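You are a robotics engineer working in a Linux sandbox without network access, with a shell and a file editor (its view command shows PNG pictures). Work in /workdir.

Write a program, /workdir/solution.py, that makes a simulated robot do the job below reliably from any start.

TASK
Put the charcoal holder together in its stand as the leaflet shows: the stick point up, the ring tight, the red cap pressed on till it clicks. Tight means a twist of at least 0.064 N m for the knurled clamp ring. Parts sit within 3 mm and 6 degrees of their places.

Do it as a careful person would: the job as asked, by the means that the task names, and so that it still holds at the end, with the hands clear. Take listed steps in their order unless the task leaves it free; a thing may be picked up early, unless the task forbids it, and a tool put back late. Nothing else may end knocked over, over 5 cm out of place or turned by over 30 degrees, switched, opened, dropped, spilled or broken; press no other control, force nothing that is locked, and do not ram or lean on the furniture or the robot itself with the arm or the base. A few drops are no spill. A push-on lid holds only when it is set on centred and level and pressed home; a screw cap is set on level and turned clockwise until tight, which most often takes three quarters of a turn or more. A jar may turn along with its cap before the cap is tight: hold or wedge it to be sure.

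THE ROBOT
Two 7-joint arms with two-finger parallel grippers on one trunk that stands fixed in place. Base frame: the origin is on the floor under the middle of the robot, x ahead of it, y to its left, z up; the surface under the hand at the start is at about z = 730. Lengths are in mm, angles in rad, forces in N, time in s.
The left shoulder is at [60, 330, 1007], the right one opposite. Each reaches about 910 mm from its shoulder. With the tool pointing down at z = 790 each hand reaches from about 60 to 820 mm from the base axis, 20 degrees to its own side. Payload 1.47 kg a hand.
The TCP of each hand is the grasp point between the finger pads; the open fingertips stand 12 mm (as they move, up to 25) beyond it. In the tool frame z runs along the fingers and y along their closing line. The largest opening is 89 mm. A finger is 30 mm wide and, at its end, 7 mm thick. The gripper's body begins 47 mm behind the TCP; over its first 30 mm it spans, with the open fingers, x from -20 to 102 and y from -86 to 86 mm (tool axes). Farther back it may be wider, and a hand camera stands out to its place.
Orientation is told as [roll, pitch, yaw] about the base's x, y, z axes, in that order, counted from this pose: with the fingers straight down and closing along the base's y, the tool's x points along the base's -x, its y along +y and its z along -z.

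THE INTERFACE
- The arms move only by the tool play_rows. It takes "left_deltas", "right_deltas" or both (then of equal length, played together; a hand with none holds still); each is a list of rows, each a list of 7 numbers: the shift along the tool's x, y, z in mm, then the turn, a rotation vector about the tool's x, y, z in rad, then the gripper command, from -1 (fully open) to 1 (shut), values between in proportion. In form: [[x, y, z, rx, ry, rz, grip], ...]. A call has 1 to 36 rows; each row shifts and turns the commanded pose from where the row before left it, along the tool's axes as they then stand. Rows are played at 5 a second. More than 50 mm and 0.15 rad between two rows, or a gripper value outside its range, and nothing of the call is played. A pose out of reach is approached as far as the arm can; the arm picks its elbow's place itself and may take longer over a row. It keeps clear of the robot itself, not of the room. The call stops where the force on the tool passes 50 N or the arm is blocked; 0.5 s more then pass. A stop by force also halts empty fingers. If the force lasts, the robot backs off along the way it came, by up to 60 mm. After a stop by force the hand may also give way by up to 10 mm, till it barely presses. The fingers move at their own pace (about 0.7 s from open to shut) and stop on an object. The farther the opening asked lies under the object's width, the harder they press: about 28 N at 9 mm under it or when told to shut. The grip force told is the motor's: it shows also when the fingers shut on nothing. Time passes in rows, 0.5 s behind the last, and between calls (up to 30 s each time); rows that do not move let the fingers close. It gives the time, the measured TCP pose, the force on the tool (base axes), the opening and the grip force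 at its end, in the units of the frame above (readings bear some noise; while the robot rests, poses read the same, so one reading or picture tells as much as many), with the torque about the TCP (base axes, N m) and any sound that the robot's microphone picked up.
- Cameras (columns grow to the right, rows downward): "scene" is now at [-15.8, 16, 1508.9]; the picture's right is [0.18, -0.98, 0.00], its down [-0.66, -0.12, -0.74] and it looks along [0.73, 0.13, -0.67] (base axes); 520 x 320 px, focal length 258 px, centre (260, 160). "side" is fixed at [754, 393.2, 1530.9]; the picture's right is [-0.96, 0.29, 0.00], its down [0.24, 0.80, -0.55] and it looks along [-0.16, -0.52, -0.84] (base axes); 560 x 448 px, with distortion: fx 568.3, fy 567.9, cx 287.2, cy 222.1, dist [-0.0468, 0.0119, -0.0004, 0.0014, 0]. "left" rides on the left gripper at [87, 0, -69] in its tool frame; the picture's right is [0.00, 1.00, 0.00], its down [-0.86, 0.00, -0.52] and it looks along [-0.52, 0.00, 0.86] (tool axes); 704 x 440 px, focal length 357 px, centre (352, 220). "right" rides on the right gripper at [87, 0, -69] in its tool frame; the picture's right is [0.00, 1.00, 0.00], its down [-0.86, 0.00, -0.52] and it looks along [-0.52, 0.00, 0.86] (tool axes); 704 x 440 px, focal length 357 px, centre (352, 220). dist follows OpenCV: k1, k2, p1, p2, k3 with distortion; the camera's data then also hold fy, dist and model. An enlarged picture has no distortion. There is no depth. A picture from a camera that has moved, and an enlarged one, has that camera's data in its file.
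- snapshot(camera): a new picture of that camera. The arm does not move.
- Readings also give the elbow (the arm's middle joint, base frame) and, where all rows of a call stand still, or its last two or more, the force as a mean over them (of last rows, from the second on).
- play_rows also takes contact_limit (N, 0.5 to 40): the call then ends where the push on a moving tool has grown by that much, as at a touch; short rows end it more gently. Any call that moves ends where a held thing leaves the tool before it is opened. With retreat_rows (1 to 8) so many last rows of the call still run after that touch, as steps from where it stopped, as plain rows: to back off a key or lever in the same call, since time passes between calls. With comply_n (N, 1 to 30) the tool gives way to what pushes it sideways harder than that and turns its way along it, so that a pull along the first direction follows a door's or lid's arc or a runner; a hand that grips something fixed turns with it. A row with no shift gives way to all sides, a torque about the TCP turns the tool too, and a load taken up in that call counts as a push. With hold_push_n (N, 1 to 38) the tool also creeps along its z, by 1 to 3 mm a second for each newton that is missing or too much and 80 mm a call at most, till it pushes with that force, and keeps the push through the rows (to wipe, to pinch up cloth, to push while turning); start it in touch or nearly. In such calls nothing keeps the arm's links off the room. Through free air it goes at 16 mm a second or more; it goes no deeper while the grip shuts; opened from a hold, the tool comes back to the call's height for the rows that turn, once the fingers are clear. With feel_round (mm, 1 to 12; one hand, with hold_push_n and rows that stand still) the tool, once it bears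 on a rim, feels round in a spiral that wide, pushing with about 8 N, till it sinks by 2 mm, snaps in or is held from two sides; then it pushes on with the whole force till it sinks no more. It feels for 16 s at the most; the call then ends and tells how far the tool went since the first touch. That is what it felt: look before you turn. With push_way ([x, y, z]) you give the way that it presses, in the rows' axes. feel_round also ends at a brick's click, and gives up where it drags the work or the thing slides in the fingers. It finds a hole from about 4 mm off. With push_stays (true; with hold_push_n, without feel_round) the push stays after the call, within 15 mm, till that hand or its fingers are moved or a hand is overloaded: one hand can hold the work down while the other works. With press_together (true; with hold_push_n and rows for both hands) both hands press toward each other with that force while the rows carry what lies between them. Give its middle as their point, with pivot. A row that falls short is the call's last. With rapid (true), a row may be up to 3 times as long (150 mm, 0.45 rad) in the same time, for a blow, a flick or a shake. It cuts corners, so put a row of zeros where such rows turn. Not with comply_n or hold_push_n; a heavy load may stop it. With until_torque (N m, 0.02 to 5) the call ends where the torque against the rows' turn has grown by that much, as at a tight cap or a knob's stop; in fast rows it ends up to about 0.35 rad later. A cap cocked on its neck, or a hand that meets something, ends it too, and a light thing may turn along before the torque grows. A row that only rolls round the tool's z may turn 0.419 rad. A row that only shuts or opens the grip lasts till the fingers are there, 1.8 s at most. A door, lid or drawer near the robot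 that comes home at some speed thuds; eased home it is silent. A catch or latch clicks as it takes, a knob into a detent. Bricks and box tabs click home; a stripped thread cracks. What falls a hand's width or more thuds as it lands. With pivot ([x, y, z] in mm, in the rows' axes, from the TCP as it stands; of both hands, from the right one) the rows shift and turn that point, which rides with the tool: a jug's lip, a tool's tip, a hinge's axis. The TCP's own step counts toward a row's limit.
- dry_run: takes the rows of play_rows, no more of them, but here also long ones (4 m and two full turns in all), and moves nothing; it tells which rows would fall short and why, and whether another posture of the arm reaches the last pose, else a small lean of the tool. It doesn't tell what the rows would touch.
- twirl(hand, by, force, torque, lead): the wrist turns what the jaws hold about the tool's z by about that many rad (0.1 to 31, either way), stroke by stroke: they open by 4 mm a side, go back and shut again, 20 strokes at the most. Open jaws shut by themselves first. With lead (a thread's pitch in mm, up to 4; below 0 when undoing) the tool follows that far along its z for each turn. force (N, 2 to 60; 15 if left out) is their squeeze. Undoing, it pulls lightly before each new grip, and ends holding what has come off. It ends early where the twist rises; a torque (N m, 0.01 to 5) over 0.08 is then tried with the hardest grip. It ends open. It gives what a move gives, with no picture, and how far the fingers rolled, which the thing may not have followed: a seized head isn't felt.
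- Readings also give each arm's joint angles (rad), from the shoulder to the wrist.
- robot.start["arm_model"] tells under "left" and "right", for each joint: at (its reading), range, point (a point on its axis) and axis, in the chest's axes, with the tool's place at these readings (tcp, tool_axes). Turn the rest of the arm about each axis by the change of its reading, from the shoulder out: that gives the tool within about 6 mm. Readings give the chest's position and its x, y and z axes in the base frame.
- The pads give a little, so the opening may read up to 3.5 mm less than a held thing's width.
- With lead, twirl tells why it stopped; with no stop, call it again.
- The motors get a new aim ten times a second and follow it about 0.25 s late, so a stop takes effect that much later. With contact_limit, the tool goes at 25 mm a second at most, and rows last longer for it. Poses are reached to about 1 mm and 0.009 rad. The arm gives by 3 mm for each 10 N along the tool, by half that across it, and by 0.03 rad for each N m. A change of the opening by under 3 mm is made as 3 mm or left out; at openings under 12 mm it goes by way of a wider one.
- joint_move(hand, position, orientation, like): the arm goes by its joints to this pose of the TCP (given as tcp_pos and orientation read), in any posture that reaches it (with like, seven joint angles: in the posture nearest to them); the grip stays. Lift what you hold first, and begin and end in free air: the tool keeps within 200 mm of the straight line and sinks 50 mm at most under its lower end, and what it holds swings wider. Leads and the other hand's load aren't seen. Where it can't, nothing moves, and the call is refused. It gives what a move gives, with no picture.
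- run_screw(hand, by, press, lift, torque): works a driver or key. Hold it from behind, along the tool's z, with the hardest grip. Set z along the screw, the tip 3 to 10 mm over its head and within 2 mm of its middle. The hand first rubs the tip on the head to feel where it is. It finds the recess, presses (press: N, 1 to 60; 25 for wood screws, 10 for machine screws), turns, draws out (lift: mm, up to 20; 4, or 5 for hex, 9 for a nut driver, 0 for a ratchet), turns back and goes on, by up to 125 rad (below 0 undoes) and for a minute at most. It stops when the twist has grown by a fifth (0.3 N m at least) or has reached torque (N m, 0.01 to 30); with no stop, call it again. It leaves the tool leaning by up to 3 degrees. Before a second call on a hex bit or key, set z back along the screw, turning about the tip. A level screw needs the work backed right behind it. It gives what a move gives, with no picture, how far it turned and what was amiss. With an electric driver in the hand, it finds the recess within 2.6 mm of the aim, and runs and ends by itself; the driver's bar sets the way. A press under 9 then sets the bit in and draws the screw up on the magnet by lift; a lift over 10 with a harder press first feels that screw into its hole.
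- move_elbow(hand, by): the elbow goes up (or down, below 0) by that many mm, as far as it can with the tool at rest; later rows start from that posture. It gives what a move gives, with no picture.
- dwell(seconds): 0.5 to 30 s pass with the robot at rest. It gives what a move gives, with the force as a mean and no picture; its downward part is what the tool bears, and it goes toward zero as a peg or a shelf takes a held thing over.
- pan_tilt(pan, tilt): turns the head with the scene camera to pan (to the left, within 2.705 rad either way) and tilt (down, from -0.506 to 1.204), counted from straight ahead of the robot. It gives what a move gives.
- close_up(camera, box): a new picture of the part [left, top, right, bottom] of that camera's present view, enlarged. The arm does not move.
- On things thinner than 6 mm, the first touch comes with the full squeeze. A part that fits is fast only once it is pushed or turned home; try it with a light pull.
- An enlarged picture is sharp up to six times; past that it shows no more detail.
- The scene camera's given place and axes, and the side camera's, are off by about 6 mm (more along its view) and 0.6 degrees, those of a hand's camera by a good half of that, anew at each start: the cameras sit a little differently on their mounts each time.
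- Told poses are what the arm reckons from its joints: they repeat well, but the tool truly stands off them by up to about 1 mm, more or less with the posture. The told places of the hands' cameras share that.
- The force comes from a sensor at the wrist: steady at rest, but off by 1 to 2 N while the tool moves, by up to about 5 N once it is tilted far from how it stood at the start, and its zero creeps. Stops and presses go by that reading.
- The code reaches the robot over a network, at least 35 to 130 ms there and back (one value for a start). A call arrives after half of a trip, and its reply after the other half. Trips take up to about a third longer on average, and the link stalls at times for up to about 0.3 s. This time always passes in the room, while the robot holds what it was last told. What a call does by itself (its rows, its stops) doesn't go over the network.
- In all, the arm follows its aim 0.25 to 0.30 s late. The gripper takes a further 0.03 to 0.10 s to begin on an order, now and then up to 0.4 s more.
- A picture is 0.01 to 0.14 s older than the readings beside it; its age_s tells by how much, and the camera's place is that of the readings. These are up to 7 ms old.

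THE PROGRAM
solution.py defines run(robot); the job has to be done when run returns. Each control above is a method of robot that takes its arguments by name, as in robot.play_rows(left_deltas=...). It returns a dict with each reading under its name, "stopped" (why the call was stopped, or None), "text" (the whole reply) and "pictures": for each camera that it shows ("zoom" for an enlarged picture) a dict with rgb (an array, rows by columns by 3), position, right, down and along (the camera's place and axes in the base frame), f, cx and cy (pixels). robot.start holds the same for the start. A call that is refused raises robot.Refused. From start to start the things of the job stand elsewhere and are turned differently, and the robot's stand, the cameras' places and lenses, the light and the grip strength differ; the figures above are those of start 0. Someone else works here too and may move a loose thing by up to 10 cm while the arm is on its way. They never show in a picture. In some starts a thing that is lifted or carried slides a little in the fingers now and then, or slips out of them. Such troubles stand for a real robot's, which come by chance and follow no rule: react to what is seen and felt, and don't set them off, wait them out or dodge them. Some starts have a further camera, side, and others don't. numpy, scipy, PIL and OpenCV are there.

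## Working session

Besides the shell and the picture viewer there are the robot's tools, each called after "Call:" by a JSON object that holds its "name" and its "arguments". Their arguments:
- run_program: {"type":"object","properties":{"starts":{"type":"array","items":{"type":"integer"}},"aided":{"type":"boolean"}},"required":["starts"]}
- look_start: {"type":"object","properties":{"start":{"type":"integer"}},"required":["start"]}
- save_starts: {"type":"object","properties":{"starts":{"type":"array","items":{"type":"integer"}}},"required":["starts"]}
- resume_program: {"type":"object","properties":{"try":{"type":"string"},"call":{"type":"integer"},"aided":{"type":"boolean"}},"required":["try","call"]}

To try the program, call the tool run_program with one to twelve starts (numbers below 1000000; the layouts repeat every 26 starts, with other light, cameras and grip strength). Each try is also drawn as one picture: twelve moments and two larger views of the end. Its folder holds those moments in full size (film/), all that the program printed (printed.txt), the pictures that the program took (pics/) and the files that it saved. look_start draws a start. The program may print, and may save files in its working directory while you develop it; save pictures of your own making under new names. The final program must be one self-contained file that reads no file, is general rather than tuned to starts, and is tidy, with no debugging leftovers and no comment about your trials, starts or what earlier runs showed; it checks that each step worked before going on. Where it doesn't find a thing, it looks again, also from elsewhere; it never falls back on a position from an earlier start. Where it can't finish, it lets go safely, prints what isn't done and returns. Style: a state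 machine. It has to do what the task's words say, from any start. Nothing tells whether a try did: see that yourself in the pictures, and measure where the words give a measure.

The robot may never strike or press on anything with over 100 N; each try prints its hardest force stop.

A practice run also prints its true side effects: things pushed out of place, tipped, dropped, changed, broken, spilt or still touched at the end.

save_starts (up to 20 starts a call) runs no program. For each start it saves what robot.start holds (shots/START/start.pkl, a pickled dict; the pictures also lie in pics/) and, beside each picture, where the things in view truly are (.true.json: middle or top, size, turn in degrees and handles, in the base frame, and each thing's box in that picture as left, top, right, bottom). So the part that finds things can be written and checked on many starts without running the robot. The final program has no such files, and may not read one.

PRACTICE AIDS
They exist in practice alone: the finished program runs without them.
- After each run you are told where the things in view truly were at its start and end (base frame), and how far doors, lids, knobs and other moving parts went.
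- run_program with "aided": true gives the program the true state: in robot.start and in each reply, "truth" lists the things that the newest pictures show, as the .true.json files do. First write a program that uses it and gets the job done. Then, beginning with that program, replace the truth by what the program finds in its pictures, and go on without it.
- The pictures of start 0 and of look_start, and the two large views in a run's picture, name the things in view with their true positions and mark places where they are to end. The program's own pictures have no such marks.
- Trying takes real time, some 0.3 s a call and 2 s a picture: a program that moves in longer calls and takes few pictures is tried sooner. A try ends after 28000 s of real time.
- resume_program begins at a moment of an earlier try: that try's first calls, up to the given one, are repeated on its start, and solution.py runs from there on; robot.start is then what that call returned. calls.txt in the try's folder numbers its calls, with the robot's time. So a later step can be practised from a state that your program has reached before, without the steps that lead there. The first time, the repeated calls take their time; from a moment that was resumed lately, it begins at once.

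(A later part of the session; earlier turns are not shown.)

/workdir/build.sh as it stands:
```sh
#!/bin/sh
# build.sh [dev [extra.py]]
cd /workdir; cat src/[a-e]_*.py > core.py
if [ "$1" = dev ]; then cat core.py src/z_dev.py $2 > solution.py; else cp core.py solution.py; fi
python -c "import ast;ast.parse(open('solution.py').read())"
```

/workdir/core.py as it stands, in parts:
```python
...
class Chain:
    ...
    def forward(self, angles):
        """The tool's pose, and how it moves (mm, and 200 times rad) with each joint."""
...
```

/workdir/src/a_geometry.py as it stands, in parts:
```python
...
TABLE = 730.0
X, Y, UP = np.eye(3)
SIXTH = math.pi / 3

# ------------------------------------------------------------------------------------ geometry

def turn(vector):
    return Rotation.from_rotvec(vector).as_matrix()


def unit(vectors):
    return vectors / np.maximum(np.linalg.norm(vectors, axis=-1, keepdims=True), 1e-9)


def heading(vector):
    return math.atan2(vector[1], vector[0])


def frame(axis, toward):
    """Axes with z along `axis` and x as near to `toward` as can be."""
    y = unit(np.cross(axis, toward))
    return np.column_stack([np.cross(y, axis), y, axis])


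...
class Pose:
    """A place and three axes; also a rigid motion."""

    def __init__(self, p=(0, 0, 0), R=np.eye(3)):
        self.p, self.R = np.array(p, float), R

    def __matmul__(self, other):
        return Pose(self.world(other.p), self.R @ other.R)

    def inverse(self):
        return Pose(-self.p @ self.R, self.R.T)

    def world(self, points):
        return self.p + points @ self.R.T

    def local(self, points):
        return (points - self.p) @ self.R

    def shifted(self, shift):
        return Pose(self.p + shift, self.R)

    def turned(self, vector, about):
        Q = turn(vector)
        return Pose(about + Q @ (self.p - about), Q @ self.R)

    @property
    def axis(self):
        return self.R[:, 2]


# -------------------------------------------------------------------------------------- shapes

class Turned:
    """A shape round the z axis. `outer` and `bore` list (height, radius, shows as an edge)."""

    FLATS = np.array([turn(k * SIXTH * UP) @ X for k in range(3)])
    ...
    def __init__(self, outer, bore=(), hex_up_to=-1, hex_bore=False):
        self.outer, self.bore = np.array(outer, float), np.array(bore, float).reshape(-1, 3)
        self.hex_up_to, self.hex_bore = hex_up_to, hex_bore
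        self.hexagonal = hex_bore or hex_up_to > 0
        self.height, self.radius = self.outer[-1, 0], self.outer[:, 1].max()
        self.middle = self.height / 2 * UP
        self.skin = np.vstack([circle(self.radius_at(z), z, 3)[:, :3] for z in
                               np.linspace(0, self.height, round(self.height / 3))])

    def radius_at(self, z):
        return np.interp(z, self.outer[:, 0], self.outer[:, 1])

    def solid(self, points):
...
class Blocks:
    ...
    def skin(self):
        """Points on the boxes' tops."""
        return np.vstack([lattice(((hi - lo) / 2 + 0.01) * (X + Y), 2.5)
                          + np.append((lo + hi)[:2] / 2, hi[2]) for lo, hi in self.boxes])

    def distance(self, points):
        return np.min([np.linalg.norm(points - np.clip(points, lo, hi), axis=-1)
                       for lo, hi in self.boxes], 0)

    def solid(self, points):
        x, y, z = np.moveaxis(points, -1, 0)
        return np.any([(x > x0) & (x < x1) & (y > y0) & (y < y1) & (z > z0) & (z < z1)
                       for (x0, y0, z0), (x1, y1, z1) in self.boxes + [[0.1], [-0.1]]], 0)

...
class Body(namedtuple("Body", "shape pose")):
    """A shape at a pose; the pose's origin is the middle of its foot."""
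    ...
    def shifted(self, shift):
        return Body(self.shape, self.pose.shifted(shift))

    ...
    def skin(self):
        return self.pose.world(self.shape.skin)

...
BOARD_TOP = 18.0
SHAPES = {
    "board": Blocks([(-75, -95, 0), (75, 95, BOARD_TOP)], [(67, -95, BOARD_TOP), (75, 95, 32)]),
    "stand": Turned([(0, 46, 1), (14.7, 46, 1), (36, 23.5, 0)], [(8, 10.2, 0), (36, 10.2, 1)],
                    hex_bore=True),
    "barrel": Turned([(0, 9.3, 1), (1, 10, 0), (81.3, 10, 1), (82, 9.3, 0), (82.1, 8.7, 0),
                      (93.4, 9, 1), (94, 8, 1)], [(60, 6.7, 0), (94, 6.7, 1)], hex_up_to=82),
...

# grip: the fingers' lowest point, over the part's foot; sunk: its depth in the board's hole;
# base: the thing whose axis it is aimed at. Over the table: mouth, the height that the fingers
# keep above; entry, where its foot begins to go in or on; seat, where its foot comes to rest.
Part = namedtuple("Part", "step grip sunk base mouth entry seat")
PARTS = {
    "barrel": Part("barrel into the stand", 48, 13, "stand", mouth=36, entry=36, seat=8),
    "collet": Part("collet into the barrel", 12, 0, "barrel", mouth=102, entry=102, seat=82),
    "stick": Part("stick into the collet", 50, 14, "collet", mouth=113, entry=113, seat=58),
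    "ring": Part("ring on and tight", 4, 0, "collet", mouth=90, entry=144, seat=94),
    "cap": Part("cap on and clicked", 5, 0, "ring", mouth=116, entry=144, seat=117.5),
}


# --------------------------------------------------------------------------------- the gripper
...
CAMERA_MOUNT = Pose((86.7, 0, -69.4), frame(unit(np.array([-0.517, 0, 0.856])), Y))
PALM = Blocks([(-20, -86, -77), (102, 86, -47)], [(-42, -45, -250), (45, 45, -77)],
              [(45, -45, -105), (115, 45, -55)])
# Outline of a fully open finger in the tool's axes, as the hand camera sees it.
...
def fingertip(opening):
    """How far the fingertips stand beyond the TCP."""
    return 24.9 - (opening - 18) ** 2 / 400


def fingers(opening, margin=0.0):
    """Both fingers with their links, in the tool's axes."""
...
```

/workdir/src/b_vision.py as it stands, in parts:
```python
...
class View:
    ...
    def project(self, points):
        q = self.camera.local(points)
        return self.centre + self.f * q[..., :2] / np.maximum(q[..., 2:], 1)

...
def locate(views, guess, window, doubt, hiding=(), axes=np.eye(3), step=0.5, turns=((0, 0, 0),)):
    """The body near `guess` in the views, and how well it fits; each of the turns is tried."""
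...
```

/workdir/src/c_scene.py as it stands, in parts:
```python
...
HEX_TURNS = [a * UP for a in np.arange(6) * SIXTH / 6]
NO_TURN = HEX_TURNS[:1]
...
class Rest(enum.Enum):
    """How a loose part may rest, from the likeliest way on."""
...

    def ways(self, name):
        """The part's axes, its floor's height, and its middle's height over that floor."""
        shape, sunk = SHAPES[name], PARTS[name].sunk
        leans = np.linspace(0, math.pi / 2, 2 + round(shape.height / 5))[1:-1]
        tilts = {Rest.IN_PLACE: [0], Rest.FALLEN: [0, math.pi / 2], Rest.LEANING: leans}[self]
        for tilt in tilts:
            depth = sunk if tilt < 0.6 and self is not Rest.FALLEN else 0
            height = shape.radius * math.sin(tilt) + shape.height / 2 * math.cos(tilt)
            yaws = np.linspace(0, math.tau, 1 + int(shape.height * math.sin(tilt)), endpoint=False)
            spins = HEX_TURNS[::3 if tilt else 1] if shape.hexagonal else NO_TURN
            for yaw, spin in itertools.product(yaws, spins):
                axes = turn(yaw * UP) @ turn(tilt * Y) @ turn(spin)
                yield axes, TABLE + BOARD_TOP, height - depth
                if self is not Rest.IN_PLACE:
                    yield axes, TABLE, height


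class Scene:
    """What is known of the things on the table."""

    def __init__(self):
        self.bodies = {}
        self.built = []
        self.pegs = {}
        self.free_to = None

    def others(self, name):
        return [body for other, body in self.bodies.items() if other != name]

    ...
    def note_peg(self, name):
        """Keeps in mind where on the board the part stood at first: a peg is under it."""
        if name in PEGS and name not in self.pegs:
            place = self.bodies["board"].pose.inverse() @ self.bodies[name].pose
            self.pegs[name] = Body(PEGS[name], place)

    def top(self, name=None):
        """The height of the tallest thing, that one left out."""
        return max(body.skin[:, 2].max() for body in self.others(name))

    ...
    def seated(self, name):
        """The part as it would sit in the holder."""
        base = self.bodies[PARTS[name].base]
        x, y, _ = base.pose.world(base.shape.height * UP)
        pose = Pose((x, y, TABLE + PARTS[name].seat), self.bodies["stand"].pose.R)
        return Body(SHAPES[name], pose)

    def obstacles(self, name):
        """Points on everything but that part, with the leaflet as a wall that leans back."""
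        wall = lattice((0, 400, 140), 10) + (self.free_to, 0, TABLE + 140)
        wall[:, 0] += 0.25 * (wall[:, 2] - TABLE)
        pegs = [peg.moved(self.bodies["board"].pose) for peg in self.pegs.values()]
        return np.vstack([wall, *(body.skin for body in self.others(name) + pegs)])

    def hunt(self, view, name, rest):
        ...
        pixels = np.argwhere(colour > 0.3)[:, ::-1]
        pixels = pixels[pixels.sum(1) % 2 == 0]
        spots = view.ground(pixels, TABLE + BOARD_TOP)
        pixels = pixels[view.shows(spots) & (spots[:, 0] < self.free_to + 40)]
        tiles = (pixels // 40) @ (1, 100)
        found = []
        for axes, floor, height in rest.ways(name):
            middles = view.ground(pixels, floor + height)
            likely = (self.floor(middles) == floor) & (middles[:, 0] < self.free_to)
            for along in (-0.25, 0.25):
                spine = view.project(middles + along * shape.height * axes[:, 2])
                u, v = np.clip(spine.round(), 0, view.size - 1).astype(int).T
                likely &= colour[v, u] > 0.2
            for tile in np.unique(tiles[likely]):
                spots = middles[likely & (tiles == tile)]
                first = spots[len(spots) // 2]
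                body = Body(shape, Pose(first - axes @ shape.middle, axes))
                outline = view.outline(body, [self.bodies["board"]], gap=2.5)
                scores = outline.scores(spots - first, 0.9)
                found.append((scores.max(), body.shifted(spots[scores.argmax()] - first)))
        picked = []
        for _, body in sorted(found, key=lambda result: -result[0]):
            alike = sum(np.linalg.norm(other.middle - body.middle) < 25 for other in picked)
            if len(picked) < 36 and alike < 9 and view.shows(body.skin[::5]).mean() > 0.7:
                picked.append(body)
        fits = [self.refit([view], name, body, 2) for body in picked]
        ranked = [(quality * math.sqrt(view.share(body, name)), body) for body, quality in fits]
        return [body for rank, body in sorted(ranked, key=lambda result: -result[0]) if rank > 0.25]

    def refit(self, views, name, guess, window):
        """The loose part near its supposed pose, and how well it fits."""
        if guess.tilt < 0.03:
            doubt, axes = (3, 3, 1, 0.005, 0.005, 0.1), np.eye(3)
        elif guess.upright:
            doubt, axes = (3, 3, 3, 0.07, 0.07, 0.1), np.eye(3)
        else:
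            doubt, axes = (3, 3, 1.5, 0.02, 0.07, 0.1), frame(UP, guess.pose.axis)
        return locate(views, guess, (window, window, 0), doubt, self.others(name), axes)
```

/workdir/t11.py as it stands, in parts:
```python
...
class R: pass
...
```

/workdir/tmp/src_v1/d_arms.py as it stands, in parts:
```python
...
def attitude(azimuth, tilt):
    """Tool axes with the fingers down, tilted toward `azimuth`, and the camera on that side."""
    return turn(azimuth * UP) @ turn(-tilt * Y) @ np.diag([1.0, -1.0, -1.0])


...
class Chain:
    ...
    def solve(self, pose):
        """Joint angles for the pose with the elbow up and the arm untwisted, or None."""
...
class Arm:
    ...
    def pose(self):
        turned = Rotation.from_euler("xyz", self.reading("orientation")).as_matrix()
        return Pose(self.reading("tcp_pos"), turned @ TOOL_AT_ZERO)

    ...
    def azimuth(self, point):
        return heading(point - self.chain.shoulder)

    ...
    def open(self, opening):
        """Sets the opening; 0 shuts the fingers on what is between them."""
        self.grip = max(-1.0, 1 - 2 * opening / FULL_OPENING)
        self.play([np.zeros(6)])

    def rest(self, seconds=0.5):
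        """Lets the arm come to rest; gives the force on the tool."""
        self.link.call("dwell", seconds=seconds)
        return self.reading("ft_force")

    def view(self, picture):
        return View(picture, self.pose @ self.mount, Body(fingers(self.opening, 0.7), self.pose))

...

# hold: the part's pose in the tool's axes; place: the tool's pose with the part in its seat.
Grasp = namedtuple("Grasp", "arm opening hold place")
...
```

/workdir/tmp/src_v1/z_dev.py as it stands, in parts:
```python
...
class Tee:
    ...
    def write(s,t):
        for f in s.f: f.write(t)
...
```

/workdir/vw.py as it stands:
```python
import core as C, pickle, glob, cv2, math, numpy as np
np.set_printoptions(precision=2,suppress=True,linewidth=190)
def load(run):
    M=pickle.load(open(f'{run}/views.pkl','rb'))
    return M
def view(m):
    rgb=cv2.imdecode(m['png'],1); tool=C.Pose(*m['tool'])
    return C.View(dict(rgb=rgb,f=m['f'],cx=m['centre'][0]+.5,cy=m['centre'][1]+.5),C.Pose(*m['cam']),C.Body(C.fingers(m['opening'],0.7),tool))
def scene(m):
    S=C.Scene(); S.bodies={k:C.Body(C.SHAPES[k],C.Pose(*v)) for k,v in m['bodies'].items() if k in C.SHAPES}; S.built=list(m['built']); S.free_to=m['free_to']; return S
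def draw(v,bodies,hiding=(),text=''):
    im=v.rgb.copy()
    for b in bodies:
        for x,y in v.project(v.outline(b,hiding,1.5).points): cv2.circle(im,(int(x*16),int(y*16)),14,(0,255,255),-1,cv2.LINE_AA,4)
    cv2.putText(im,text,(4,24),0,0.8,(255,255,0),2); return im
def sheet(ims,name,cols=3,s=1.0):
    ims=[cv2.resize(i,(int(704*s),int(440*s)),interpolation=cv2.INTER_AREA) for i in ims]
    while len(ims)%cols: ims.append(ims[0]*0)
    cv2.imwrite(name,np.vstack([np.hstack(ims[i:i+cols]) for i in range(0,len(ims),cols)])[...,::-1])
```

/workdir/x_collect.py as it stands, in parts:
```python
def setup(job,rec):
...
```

View /workdir/o.jpg

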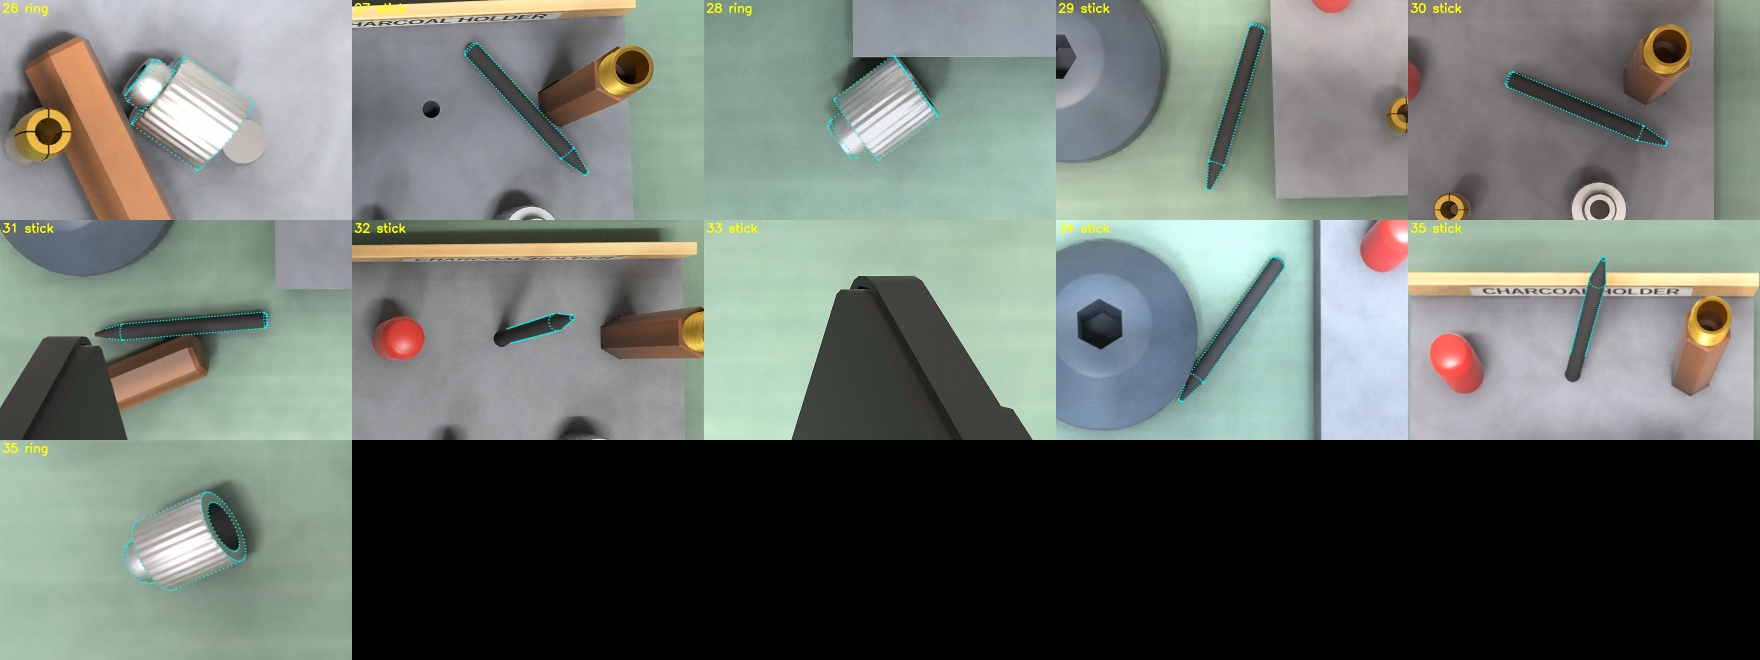

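```bash
cd /workdir && python - <<'E'
s=open('src/a_geometry.py').read()
s=s.replace('''        self.middle = self.height / 2 * UP
''','''        self.middle = self.height / 2 * UP
        widest_at = self.outer[self.outer[:, 1].argmax(), 0]
        self.lying_tilt = math.atan2(widest_at + 1, self.radius - self.radius_at(1))
''')
s=s.replace('''    @property
    def tilt(self):''','''    @property
    def bottom(self):
        return self.skin[:, 2].min()

    @property
    def top(self):
        return self.skin[:, 2].max()

    @property
    def tilt(self):''')
s=s.replace("[(-42, -45, -250), (45, 45, -77)],\n              [(45, -45, -105), (115, 45, -55)])","[(45, -45, -105), (115, 45, -55)],\n              [(-42, -45, -130), (45, 45, -77)], [(-60, -60, -300), (60, 60, -130)])")
open('src/a_geometry.py','w').write(s)

s=open('src/c_scene.py').read()
i=s.index('    def ways(self, name):'); j=s.index('class Scene:')
s=s[:i]+'''    def ways(self, name):
        """The part's axes, its floor's height, and its middle's height over that floor."""
        shape, sunk = SHAPES[name], PARTS[name].sunk
        leans = np.linspace(0, 2.1, round(shape.height / 3.5))[1:]
        tilts = {Rest.IN_PLACE: [0], Rest.FALLEN: [0, shape.lying_tilt], Rest.LEANING: leans}[self]
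        for tilt in tilts:
            depth = sunk if tilt < 0.6 and self is not Rest.FALLEN else 0
            height = -((shape.skin - shape.middle) @ turn(tilt * Y)[2]).min()
            yaws = np.linspace(0, math.tau, 1 + int(shape.height * math.sin(tilt)), endpoint=False)
            spins = HEX_TURNS[::3 if tilt else 1] if shape.hexagonal else NO_TURN
            for yaw, spin in itertools.product(yaws, spins):
                axes = turn(yaw * UP) @ turn(tilt * Y) @ turn(spin)
                yield axes, TABLE + BOARD_TOP, height - depth
                if self is not Rest.IN_PLACE:
                    yield axes, TABLE, height


'''+s[j:]
s=s.replace("return max(body.skin[:, 2].max() for body in self.others(name))","return max(body.top for body in self.others(name))")
s=s.replace('''            likely = (self.floor(middles) == floor) & (middles[:, 0] < self.free_to)
            for along in (-0.25, 0.25):
                spine = view.project(middles + along * shape.height * axes[:, 2])
''','''            length = shape.height * axes[:, 2]
            supports = middles - np.clip(5 * axes[2, 2], -0.5, 0.5) * length
            likely = (self.floor(supports) == floor) & (middles[:, 0] < self.free_to)
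            for along in (-0.25, 0.25):
                spine = view.project(middles + along * length)
''')
s=s.replace("fits = [self.refit([view], name, body, 2) for body in picked]","fits = [self.refit([view], name, body, 2, rest) for body in picked]")
i=s.index('    def refit(')
s=s[:i]+'''    def refit(self, views, name, guess, window, rest=None):
        """The loose part near its supposed pose, and how well it fits."""
        doubt = (3, 3, 1, 0.005, 0.005, 0.1)
        if rest is Rest.LEANING:
            doubt = (3, 3, 3, 0.07, 0.07, 0.1)
            if len(views) > 1:
                guess, _ = locate(views, guess, (3, 3, 16), doubt, self.others(name),
                                  frame(unit(guess.middle - views[0].camera.p), X), step=1)
        return locate(views, guess, (window, window, 0), doubt, self.others(name))


'''
open('src/c_scene.py','w').write(s)

s=open('src/d_arms.py').read()
i=s.index('# hold: the part')
s=s[:i]+'''# on_part: the tool's pose in the part's axes.
Grasp = namedtuple("Grasp", "arm opening on_part")
REGRASP_COST = 6


def pinched(tool, body):
    """The body's pose in the tool's axes once the fingers have shut on it."""
    local = tool.inverse() @ body.pose
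    axis = unit(local.axis * (1, 0, 1))
    middle = tool.local(body.middle) * (1, 0, 1)
    return Pose(middle - body.shape.height / 2 * axis, frame(axis, local.R @ X))


def lowest_finger(tool, opening):
    """The height of the fingertips' lowest corner."""
    side = opening / 2 + 7
    corners = itertools.product((-15, 15), (-side, side), [fingertip(opening)])
    return tool.world(np.array(list(corners)))[:, 2].min()


def gap_cost(tool, opening, points, for_fingers):
    """How narrow the hand's way down to this pose is; the fingers mind only `for_fingers`."""
    corners = np.array([corner for box in PALM.boxes for corner in itertools.product(*box.T)])
    gap = tool.world(corners)[:, 2].min() - TABLE
    for up in (0, 15, 40):
        local = tool.shifted(up * UP).local(points)
        near = for_fingers & (np.linalg.norm(local, axis=1) < 100)
        gap = min(gap, fingers(opening).distance(local[near]).min(initial=99),
                  PALM.distance(local[local[:, 2] < -35]).min(initial=99))
        if gap < 1:
            return math.inf
    return 0.3 * max(0, 7 - gap)


def reach_cost(arm, tool):
    """How far the arm has to stretch to come down to this pose; infinite if it can't."""
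    postures = [arm.chain.solve(tool.shifted(up * UP)) for up in (0, 950 - tool.p[2])]
    if any(angles is None for angles in postures):
        return math.inf
    return 3 * max(0, 1.05 - min(angles[3] for angles in postures))


def upright_grips(scene, name, arm):
    """Poses of the tool on a standing part, each with a cost."""
    body, part = scene.bodies[name], PARTS[name]
    grip, straight = part.grip, arm.azimuth(body.middle)
    if np.linalg.norm((body.middle - scene.bodies["stand"].middle)[:2]) < 10:
        grip = max(grip, TABLE + part.mouth + 3 - body.pose.p[2])
    offs = np.array([0, -0.35, 0.35, -0.7, 0.7])
    if body.shape.hexagonal:
        offs = (heading(body.pose.R @ Y) - straight) % SIXTH - np.array([0, SIXTH])
    corner = np.array([-15, 0, fingertip(2 * body.shape.radius)])
    for tilt, off in itertools.product((0.55, 0.7, 0.85), offs):
        axes = frame(body.pose.axis, turn((straight + off) * UP) @ X) @ attitude(0, tilt)
        yield Pose(body.pose.world(grip * UP) - axes @ corner, axes), abs(off) + 3 * (tilt - 0.55)


def lying_grips(scene, name):
    """The same for a lying part: from above, with the fingertips just clear of its floor."""
    body = scene.bodies[name]
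    shape, axis = body.shape, body.pose.axis
    floor, tip = max(body.bottom, scene.floor(body.middle)), fingertip(2 * shape.radius)
    heights = np.arange(shape.height)
    thick = body.pose.world(np.outer(heights[shape.radius_at(heights) > 0.9 * shape.radius], UP))
    for along, way, lean, roll in itertools.product(
            np.arange(-8, shape.height + 8, 5), (1, -1), (-0.4, -0.2, 0, 0.2, 0.4),
            (0, -0.15, 0.15, -0.3, 0.3)):
        across = frame(way * axis, turn(roll * axis) @ -UP)
        axes, down = across @ attitude(0, math.pi / 2 + lean), across[:, 0]
        tool = Pose(body.pose.world(along * UP) - tip * axes[:, 2], axes)
        room = (floor + 1 - lowest_finger(tool, 2 * shape.radius + 8)) / down[2]
        tool = tool.shifted(min(room, shape.radius) * down)
        x, _, z = tool.local(thick).T
        gripped = np.count_nonzero((abs(x) < 15) & (z < tip - 1.5))
        if gripped > 5:
            yield tool, 2 * abs(lean + 0.2) + 3 * abs(roll) + 0.06 * max(0, 20 - gripped)


def early_release(name, tool, opening):
    """How far over its seat the part has to be let go, for the fingers to stay out of it."""
    return TABLE + PARTS[name].mouth + 3 - lowest_finger(tool, opening)


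def best_placing(scene, name, arm, hold):
    """The best pose of the tool for setting the held part into the holder, with its cost."""
    part, seat, best = PARTS[name], scene.seated(name).pose, (math.inf, None)
    lift = max(0, early_release(name, seat @ hold.inverse(), 20))
    if lift > 0.7 * (part.entry - part.seat) or hold.axis[0] < 0:
        return best
    points = scene.obstacles(name)
    off_holder = np.linalg.norm((points - seat.p)[:, :2], axis=1) > 47
    tools = [seat.turned(spin * UP, seat.p).shifted(lift * UP) @ hold.inverse()
             for spin in np.arange(0, 6, 1 if SHAPES[name].hexagonal else 1 / 3) * SIXTH]
    offs = [abs(math.remainder(heading(tool.axis) - arm.azimuth(seat.p), math.tau))
            for tool in tools]
    for off, tool in sorted(zip(offs, tools), key=cheapest):
        if off < min(1.2, best[0]):
            cost = off + gap_cost(tool, 2 * SHAPES[name].radius + 20, points, off_holder)
            if cost < best[0]:
                best = min(best, (cost + reach_cost(arm, tool), tool), key=cheapest)
    return best[0] + 0.05 * lift, best[1]


def plan_grasp(scene, name, arms, failed):
    """The best way to take the loose part, if any. The first arm is preferred, so is a grip in
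    which the part can go straight in, and poses of the tool near `failed` ones are shunned."""
    body, points = scene.bodies[name], scene.obstacles(name)
    beside = points[:, 2] > max(body.bottom, scene.floor(body.middle)) + 2
    if body.upright:
        beside &= np.linalg.norm((points - body.middle)[:, :2], axis=1) > 14
    options = []
    for arm in arms:
        grips = upright_grips(scene, name, arm) if body.upright else lying_grips(scene, name)
        for tool, cost in grips:
            tries = sum(np.linalg.norm(tool.p - other.p) + 40 * np.linalg.norm(tool.R - other.R) < 9
                        for other in failed)
            options.append((cost + 0.3 * arms.index(arm) + 2 * tries, arm, tool))
    openings = [(extra, 2 * body.shape.radius + play)
                for extra, play in ((0, 20), (0.5, 12), (1.2, 7), (2, 4))]
    best = (math.inf, None)
    for cost, arm, tool in sorted(options, key=cheapest):
        if cost >= best[0]:
            break
        narrow, opening = min((extra + gap_cost(tool, opening, points, beside), opening)
                              for extra, opening in openings)
        cost += narrow
        if cost < best[0]:
            cost += reach_cost(arm, tool)
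        if cost < best[0]:
            cost += min(REGRASP_COST, best_placing(scene, name, arm, pinched(tool, body))[0])
        best = min(best, (cost, Grasp(arm, opening, body.pose.inverse() @ tool)), key=cheapest)
    return best[1]


'''
s=s.replace('''REGRASP_COST = 6

''','''REGRASP_COST = 6


def cheapest(option):
    return option[0]

''')
open('src/d_arms.py','w').write(s)
E
cat > t20.py <<'E'
from vw import *
import sys,time,t11
from multiprocessing import Pool
def state(i,name):
    S,arms=t11.setup(i)
    for n in C.PARTS:
        S.note_peg(n)
        if n==name: break
        S.bodies[n]=S.seated(n); S.built.append(n)
    return S,arms
def hit(S,name,b,P,tree):
    z=b.bottom; sk=b.skin
    return tree.query(sk,distance_upper_bound=1.6)[0].min()<1.6 or any(o.solid(sk).any() for o in S.others(name)) or b.solid(P).any()
def sample(seed,name):
    from scipy.spatial import cKDTree
    rnd=np.random.default_rng(seed); i=seed%13; S,arms=state(i,name); sh=C.SHAPES[name]; home=S.bodies[name].middle; B=S.bodies['board']
    while True:
        if rnd.random()<0.5: p=home+rnd.normal(0,35,3)
        else: p=B.pose.world(np.array([rnd.normal(-10,60),rnd.normal(140,35),0]))
        fl=S.floor(p); ax=C.turn(rnd.uniform(0,7)*C.UP)@C.turn(sh.lying_tilt*C.Y)
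        b=C.Body(sh,C.Pose(p-ax@sh.middle,ax)); b=b.shifted((fl+0.05-b.bottom)*C.UP)
        P=S.obstacles(name); P=P[P[:,2]>fl+2]; tree=cKDTree(P)
        if hit(S,name,b,P,tree): continue
        d=C.unit(np.cross(ax[:,2],C.UP))*rnd.choice((-1,1))
        for k in range(int(rnd.uniform(0,60))):
            c=b.shifted(d)
            if hit(S,name,c,P,tree) or S.floor(c.middle)!=fl: break
            b=c
        S.bodies[name]=b; return S,arms
def one(a):
    seed,name=a; S,arms=sample(seed,name); t=time.time(); g=C.plan_grasp(S,name,arms,[]); b=S.bodies[name]
    loc=S.bodies['board'].pose.local(b.middle).round(0); hd=round(math.degrees(C.heading(b.pose.axis)))
    if g is None: r='NONE'
    else:
        tool=b.pose@g.on_part; hold=C.pinched(tool,b); c,pl=C.best_placing(S,name,g.arm,hold)
        r=('direct' if c<6 else 'relay')+f" {g.arm.side[0]} play{g.opening-2*b.shape.radius:.0f} along{g.on_part.world(22*C.UP)[2]:.0f} lean{math.asin(g.on_part.axis[2]):.1f} toolz{tool.axis[2]:.2f} c{c:.1f}"
    return name,seed,loc,hd,r,round(time.time()-t)
if __name__=='__main__':
    from collections import Counter
    A=[(s,n) for n in sys.argv[3:] for s in range(int(sys.argv[1]),int(sys.argv[2]))]; cnt=Counter()
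    with Pool(2) as p:
        for r in p.imap(one,A):
            cnt[r[0],r[4].split()[0]]+=1
            if len(A)<=30 or r[4]=='NONE': print(*r,flush=True)
    print(sorted(cnt.items()))
E
./build.sh; export OMP_NUM_THREADS=1 OPENBLAS_NUM_THREADS=1; timeout 570 python t20.py 0 6 barrel collet stick ring cap
```

```text
barrel 0 [-86. 120.  10.] 1 direct l play20 along33 lean-0.2 toolz-0.97 c1.2 11
barrel 1 [ 28. -40.  28.] -44 direct r play20 along38 lean-0.2 toolz-0.94 c1.3 9
barrel 2 [ -3. -69.  28.] -119 direct r play20 along58 lean-0.2 toolz-0.98 c0.1 1
barrel 3 [  2. -74.  28.] -64 direct r play20 along48 lean-0.2 toolz-0.97 c0.5 5
barrel 4 [-13. -91.  28.] 90 direct r play20 along62 lean-0.0 toolz-0.99 c0.0 6
barrel 5 [  0. -78.  28.] 109 direct r play20 along62 lean-0.0 toolz-0.99 c0.2 10
collet 0 [-86. 120.   8.] 1 relay l play12 along31 lean0.2 toolz-0.95 cinf 2
collet 1 [  3. -20.  26.] -140 direct r play20 along27 lean-0.0 toolz-1.00 c0.6 2
collet 2 [-68.  26.  26.] -119 direct l play20 along38 lean-0.2 toolz-0.99 c0.2 0
collet 3 [-146.   75.    8.] 38 direct l play20 along38 lean-0.2 toolz-0.99 c0.1 0
collet 4 [  8. 112.   8.] 70 NONE 1
collet 5 [-69. 141.   8.] 115 relay l play7 along12 lean0.0 toolz-0.99 cinf 1
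stick 0 [-86. 120.   4.] 1 relay l play20 along7 lean-0.0 toolz-1.00 cinf 2
stick 1 [35. 32. 22.] -44 direct r play20 along51 lean0.2 toolz-0.98 c1.1 1
stick 2 [-3. -4. 22.] -119 direct r play20 along52 lean-0.0 toolz-1.00 c1.1 2
stick 3 [-56.   8.  22.] 46 direct r play20 along52 lean-0.0 toolz-1.00 c1.1 3
stick 4 [-13. -26.  22.] 90 direct l play20 along72 lean-0.0 toolz-1.00 c0.7 1
stick 5 [  0. -13.  22.] 109 direct r play20 along72 lean-0.0 toolz-1.00 c0.1 2
ring 0 [-86. 120.  13.] 1 direct r play20 along-8 lean-0.0 toolz-0.96 c1.1 7
ring 1 [  4. -90.  31.] -140 direct r play20 along18 lean-0.2 toolz-0.98 c0.1 0
ring 2 [ 51. 154.  13.] 174 NONE 3
ring 3 [-146.    5.   13.] 38 direct l play20 along18 lean-0.2 toolz-0.98 c0.1 0
ring 4 [-18. -94.  31.] 29 direct r play20 along17 lean-0.0 toolz-1.00 c0.1 2
ring 5 [-69. 141.  13.] 115 relay l play20 along1 lean0.2 toolz-0.94 cinf 4
cap 0 [-86. 120.  11.] 1 direct r play20 along11 lean0.2 toolz-0.94 c0.2 7
cap 1 [45. 40. 29.] -140 direct r play7 along28 lean-0.2 toolz-0.98 c0.1 3
cap 2 [ 51. 154.  11.] 174 relay l play20 along13 lean-0.2 toolz-0.94 cinf 4
cap 3 [-73.  95.  29.] 38 direct r play20 along16 lean0.2 toolz-0.98 c0.1 3
cap 4 [48.  4. 29.] 29 direct r play20 along6 lean0.2 toolz-0.98 c0.6 5
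cap 5 [-69. 141.  11.] 115 relay l play12 along1 lean0.2 toolz-0.98 cinf 5
[(('barrel', 'direct'), 6), (('cap', 'direct'), 4), (('cap', 'relay'), 2), (('collet', 'NONE'), 1), (('collet', 'direct'), 3), (('collet', 'relay'), 2), (('ring', 'NONE'), 1), (('ring', 'direct'), 4), (('ring', 'relay'), 1), (('stick', 'direct'), 5), (('stick', 'relay'), 1)]
```

```bash
cd /workdir && python - <<'E'
s=open('src/a_geometry.py').read()
i=s.index('# grip: the fingers'); j=s.index('# ------------------------------------------------------------------------------- ',i) if False else s.index('\n\n# ---',i)
s=s[:i]+'''# grip: the fingers' lowest point, over the part's foot; sunk: its depth in the board's hole;
# base: the thing whose axis it is aimed at; slide: how far it may slide home by its own weight.
# Over the table: mouth, the height that the fingers keep above; entry, where the part's foot
# begins to go in or on; seat, where its foot comes to rest.
Part = namedtuple("Part", "step grip sunk base slide mouth entry seat")
PARTS = {
    "barrel": Part("barrel into the stand", 48, 13, "stand", 14, 36, 36, 8),
    "collet": Part("collet into the barrel", 12, 0, "barrel", 14, 102, 102, 82),
    "stick": Part("stick into the collet", 50, 14, "collet", 30, 113, 113, 58),
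    "ring": Part("ring on and tight", 4, 0, "collet", 12, 90, 144, 94),
    "cap": Part("cap on and clicked", 5, 0, "ring", 12, 116, 144, 117.5),
}
'''+s[j:]
open('src/a_geometry.py','w').write(s)
s=open('src/d_arms.py').read()
s=s.replace("if lift > 0.7 * (part.entry - part.seat) or hold.axis[0] < 0:","if lift > part.slide or hold.axis[0] < 0:")
s=s.replace("0.06 * max(0, 20 - gripped)","0.12 * max(0, 18 - gripped)")
open('src/d_arms.py','w').write(s)
E
./build.sh; export OMP_NUM_THREADS=1 OPENBLAS_NUM_THREADS=1; (timeout 1500 python t20.py 0 60 barrel collet stick ring cap > tmp/t20.txt 2>&1 &) ; grep -h "w[0-9]" runs/022_start4/log.txt | grep -E "w(1[0-9]|2[0-9]|[4-9])\.[0-9]/[12][0-9]" | awk '{for(i=1;i<=NF;i++) if($i ~ /^w[0-9]/) print $i}' | uniq | head -20; python - <<'E'
import pickle
s=pickle.load(open('/workdir/shots/0/start.pkl','rb')); print(s['arm_model']['left']['range'], s['arm_model']['left']['point'], s['arm_model']['left']['tcp'])
E
```

```text
w19.9/24.8
w19.9/24.7
w19.9/25.5
w19.9/24.6
w19.9/25.2
w19.9/25.1
w19.9/24.6
w19.9/24.9
w19.9/24.7
w19.9/25.0
w15.5/24.3
w15.5/24.9
w15.5/25.2
w15.5/25.0
w15.5/24.9
w15.5/25.3
w15.5/24.8
w15.5/24.9
w15.5/24.7
w15.5/25.0
[[-3.05433, 3.05433], [-2.02458, 2.05949], [-3.05433, 3.05433], [-0.05236, 3.15905], [-3.05433, 3.05433], [-1.65806, 3.10669], [-3.05433, 3.05433]] [[60.0, 330.0, 0.0], [60.0, 330.0, 0.0], [98.8, 491.4, 241.5], [145.4, 468.4, 249.3], [432.0, 267.7, 219.8], [432.0, 267.7, 219.8], [488.4, 216.7, 122.8]] [488.6, 216.8, -27.0]
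```

```bash
cd /workdir && export OMP_NUM_THREADS=1 OPENBLAS_NUM_THREADS=1; cat > t21.py <<'E'
from vw import *
import t11
from scipy.spatial.transform import Rotation
S,arms=t11.setup(0)
def pts(ch,angles):
    motion,P=C.Pose(),[]
    for point,Q in zip(ch.points,C.turn(ch.axes*(angles-ch.at)[:,None])):
        P.append(motion.world(point)); motion=motion@C.Pose(point-Q@point,Q)
    return P
def solve(self,pose,q5):
        angles = np.array([self.sign * C.heading(pose.p - self.shoulder), 0.5, 0, 1.7, q5, 0.6, 0])
        twists = np.array([0, 0, 1, 0, 1, 0, 0]); seed=angles.copy()
        ease = 1 - 0.4 * twists
        for k in range(60):
            tool, slopes = self.forward(angles)
            miss = np.append(pose.p - tool.p, 200 * Rotation.from_matrix(pose.R @ tool.R.T).as_rotvec())
            if k > 15 and np.linalg.norm(miss) < 0.1: return angles
            untwist = -0.3 * (angles-seed) * twists * (k < 15)
            eased = slopes * ease
            step = untwist + ease * (eased.T @ np.linalg.solve(eased @ eased.T + 25 * np.eye(6), miss - slopes @ untwist))
            angles = np.clip(angles + step * 0.3 / max(0.3, abs(step).max()), *self.limits.T)
for arm in arms:
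  print(arm.side,arm.chain.axes[0])
  for p in ((600,150,810),(700,60,840)):
    for tilt in (1.57,1.37):
      for off in (-1.2,-0.8,-0.4,0,0.4,0.8,1.2):
        tool=C.Pose(p,C.attitude(arm.azimuth(np.array(p))+off,tilt)); o=[]
        for q5 in (0,1.9,-1.9):
            q=solve(arm.chain,tool,q5)
            o.append('-'*54 if q is None else f"{str(q.round(1)):38} w{pts(arm.chain,q)[5][2]-p[2]:4.0f} e{pts(arm.chain,q)[3][2]:5.0f}")
        if tilt>1.5 or off in(-0.8,0,0.8): print(p[0],tilt,f"{off:4}",*o,sep=' |')
E
python t21.py
```

```text
left [ 0.  0. -1.]
600 |1.57 |-1.2 |[-1.   1.5  1.1  1.8  0.4  0.8 -2.2]   w  42 e  996 |[ 0.   0.9 -0.2  1.7  1.6  1.7 -2.7]   w  67 e 1139 |------------------------------------------------------
600 |1.57 |-0.8 |------------------------------------------------------ |[-0.1  0.7 -0.   2.1  1.9  1.5 -2.8]   w  73 e 1186 |[-0.7  1.4  0.6  1.7 -1.8 -0.9  0.2]   w -75 e 1005
600 |1.57 |-0.4 |------------------------------------------------------ |------------------------------------------------------ |------------------------------------------------------
600 |1.57 |   0 |------------------------------------------------------ |------------------------------------------------------ |------------------------------------------------------
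600 |1.57 | 0.4 |------------------------------------------------------ |------------------------------------------------------ |------------------------------------------------------
600 |1.57 | 0.8 |------------------------------------------------------ |[ 1.3  1.4 -0.6  1.7  1.8 -0.9 -0.2]   w -75 e 1005 |[ 0.7  0.7  0.   2.1 -1.9  1.5  2.8]   w  73 e 1186
600 |1.57 | 1.2 |[ 1.7  1.5 -1.1  1.8 -0.3  0.8  2.2]   w  42 e  996 |------------------------------------------------------ |[ 0.6  0.9  0.2  1.7 -1.6  1.7  2.7]   w  67 e 1140
600 |1.37 |-0.8 |[-1.2  1.7  1.2  2.3 -0.1  0.1 -1.7]   w  61 e  964 |[-0.   0.6 -0.   2.1  1.9  1.2 -2.8]   w 118 e 1215 |[-0.6  1.2  0.6  1.8 -1.7 -0.9  0.2]   w -23 e 1067
600 |1.37 |   0 |[ 0.3  1.   0.   2.3 -0.  -1.5 -0. ]   w -25 e 1133 |------------------------------------------------------ |------------------------------------------------------
600 |1.37 | 0.8 |[ 1.9  1.7 -1.2  2.3  0.1  0.1  1.7]   w  61 e  964 |[ 1.3  1.2 -0.6  1.8  1.7 -0.9 -0.2]   w -23 e 1067 |[ 0.6  0.6  0.   2.1 -1.9  1.2  2.8]   w 118 e 1215
700 |1.57 |-1.2 |[-0.5  1.4  1.   1.2  0.6  1.1 -2.1]   w  40 e 1016 |[ 0.1  1.2 -0.2  1.2  1.7  1.6 -2.3]   w  52 e 1071 |------------------------------------------------------
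700 |1.57 |-0.8 |[-0.8  1.8  1.4  1.7  0.1  0.3 -2. ]   w  29 e  923 |[ 0.1  0.9  0.   1.6  2.   1.3 -2.6]   w  66 e 1147 |[-0.1  1.6  0.3  0.7 -1.6 -1.1  0.8]   w -53 e  953
700 |1.57 |-0.4 |[ 0.2  1.2 -0.1  1.6 -0.6 -1.3  0.3]   w -73 e 1058 |------------------------------------------------------ |------------------------------------------------------
700 |1.57 |   0 |[ 0.4  1.2 -0.   1.7 -0.  -1.3 -0. ]   w -76 e 1078 |------------------------------------------------------ |------------------------------------------------------
700 |1.57 | 0.4 |[ 0.6  1.2  0.1  1.6  0.6 -1.3 -0.3]   w -73 e 1058 |------------------------------------------------------ |------------------------------------------------------
700 |1.57 | 0.8 |[ 1.6  1.8 -1.4  1.7 -0.1  0.3  2. ]   w  29 e  923 |[ 0.9  1.6 -0.3  0.7  1.6 -1.1 -0.8]   w -53 e  953 |[ 0.7  0.9 -0.   1.7 -2.   1.3  2.6]   w  66 e 1147
700 |1.57 | 1.2 |[ 1.3  1.4 -1.   1.2 -0.6  1.1  2.1]   w  40 e 1015 |------------------------------------------------------ |[ 0.7  1.2  0.2  1.2 -1.7  1.6  2.3]   w  52 e 1071
700 |1.37 |-0.8 |[-0.8  1.6  1.3  1.8  0.1  0.2 -1.8]   w  63 e  987 |[ 0.2  0.8 -0.   1.7  1.9  1.1 -2.5]   w 109 e 1172 |[-0.1  1.4  0.2  1.  -1.7 -1.   0.8]   w  -1 e 1013
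700 |1.37 |   0 |[ 0.4  1.   0.   1.9 -0.  -1.1 -0. ]   w -25 e 1125 |------------------------------------------------------ |------------------------------------------------------
700 |1.37 | 0.8 |[ 1.6  1.6 -1.3  1.8 -0.1  0.2  1.8]   w  63 e  987 |[ 0.9  1.4 -0.2  1.   1.7 -1.  -0.8]   w  -1 e 1013 |[ 0.6  0.8  0.   1.7 -1.9  1.1  2.5]   w 109 e 1172
right [0. 0. 1.]
600 |1.57 |-1.2 |[ 1.4  1.6 -0.9  0.9 -0.7  1.2  2.1]   w  39 e  979 |------------------------------------------------------ |[ 1.   1.4  0.2  0.9 -1.7  1.6  2.2]   w  47 e 1009
600 |1.57 |-0.8 |[ 1.8  1.8 -1.4  1.6 -0.2  0.3  2.1]   w  36 e  921 |------------------------------------------------------ |[ 1.   1.  -0.   1.5 -2.   1.3  2.6]   w  65 e 1108
600 |1.57 |-0.4 |[ 0.9  1.4  0.1  1.3  0.6 -1.3 -0.4]   w -71 e 1010 |------------------------------------------------------ |------------------------------------------------------
600 |1.57 |   0 |[ 0.7  1.3 -0.   1.5 -0.  -1.3 -0. ]   w -76 e 1036 |------------------------------------------------------ |------------------------------------------------------
600 |1.57 | 0.4 |[ 0.6  1.4 -0.1  1.3 -0.6 -1.3  0.4]   w -71 e 1010 |------------------------------------------------------ |------------------------------------------------------
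600 |1.57 | 0.8 |[-0.4  1.8  1.4  1.6  0.2  0.3 -2.1]   w  36 e  921 |[ 0.4  1.   0.   1.5  2.   1.3 -2.6]   w  65 e 1108 |------------------------------------------------------
600 |1.57 | 1.2 |[ 0.   1.6  0.9  0.9  0.7  1.2 -2.1]   w  39 e  979 |[ 0.4  1.4 -0.2  0.9  1.7  1.6 -2.2]   w  47 e 1009 |------------------------------------------------------
600 |1.37 |-0.8 |[ 1.8  1.6 -1.3  1.6 -0.2  0.2  1.9]   w  70 e  974 |------------------------------------------------------ |[ 1.   0.9  0.   1.5 -1.9  1.1  2.5]   w 108 e 1135
600 |1.37 |   0 |[ 0.7  1.1 -0.   1.7 -0.  -1.1 -0. ]   w -25 e 1087 |------------------------------------------------------ |------------------------------------------------------
600 |1.37 | 0.8 |[-0.3  1.6  1.3  1.6  0.2  0.2 -1.9]   w  70 e  974 |[ 0.5  0.9 -0.   1.5  1.9  1.1 -2.5]   w 108 e 1135 |------------------------------------------------------
700 |1.57 |-1.2 |[ 1.1  1.6 -0.9  0.6 -0.7  1.3  2. ]   w  32 e  968 |[ 1.2  1.9 -1.8  0.7  0.3  1.2  1.7]   w  11 e  922 |[ 0.8  1.5  0.2  0.6 -1.7  1.6  2.1]   w  37 e  978
700 |1.57 |-0.8 |[ 1.6  1.8 -1.4  1.5 -0.3  0.4  2.1]   w  35 e  945 |------------------------------------------------------ |[ 0.8  1.  -0.   1.4 -2.   1.2  2.5]   w  61 e 1108
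700 |1.57 |-0.4 |[ 0.7  1.4  0.1  1.2  0.6 -1.2 -0.4]   w -69 e 1016 |------------------------------------------------------ |[ 0.8  0.9 -0.1  1.6 -2.5  1.   2.9]   w  73 e 1150
700 |1.57 |   0 |[ 0.5  1.3 -0.   1.5 -0.  -1.2 -0. ]   w -76 e 1048 |------------------------------------------------------ |------------------------------------------------------
700 |1.57 | 0.4 |[ 0.4  1.4 -0.1  1.2 -0.6 -1.2  0.4]   w -69 e 1016 |[ 0.3  0.9  0.1  1.6  2.5  1.  -2.9]   w  73 e 1150 |------------------------------------------------------
700 |1.57 | 0.8 |[-0.5  1.8  1.4  1.5  0.3  0.4 -2.1]   w  35 e  945 |[ 0.3  1.   0.   1.4  2.   1.2 -2.5]   w  61 e 1108 |------------------------------------------------------
700 |1.57 | 1.2 |[-0.   1.6  0.9  0.6  0.7  1.3 -2. ]   w  32 e  969 |[ 0.3  1.5 -0.2  0.6  1.7  1.6 -2.1]   w  37 e  978 |[-0.1  1.9  1.8  0.7 -0.3  1.2 -1.7]   w  10 e  922
700 |1.37 |-0.8 |[ 1.5  1.6 -1.3  1.5 -0.2  0.3  1.8]   w  70 e  998 |------------------------------------------------------ |[ 0.7  1.   0.   1.4 -1.9  1.1  2.4]   w 103 e 1132
700 |1.37 |   0 |[ 0.5  1.1 -0.   1.6 -0.  -1.  -0. ]   w -25 e 1097 |------------------------------------------------------ |------------------------------------------------------
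700 |1.37 | 0.8 |[-0.4  1.6  1.3  1.5  0.2  0.3 -1.8]   w  70 e  998 |[ 0.3  1.  -0.   1.4  1.9  1.1 -2.4]   w 103 e 1133 |------------------------------------------------------
```

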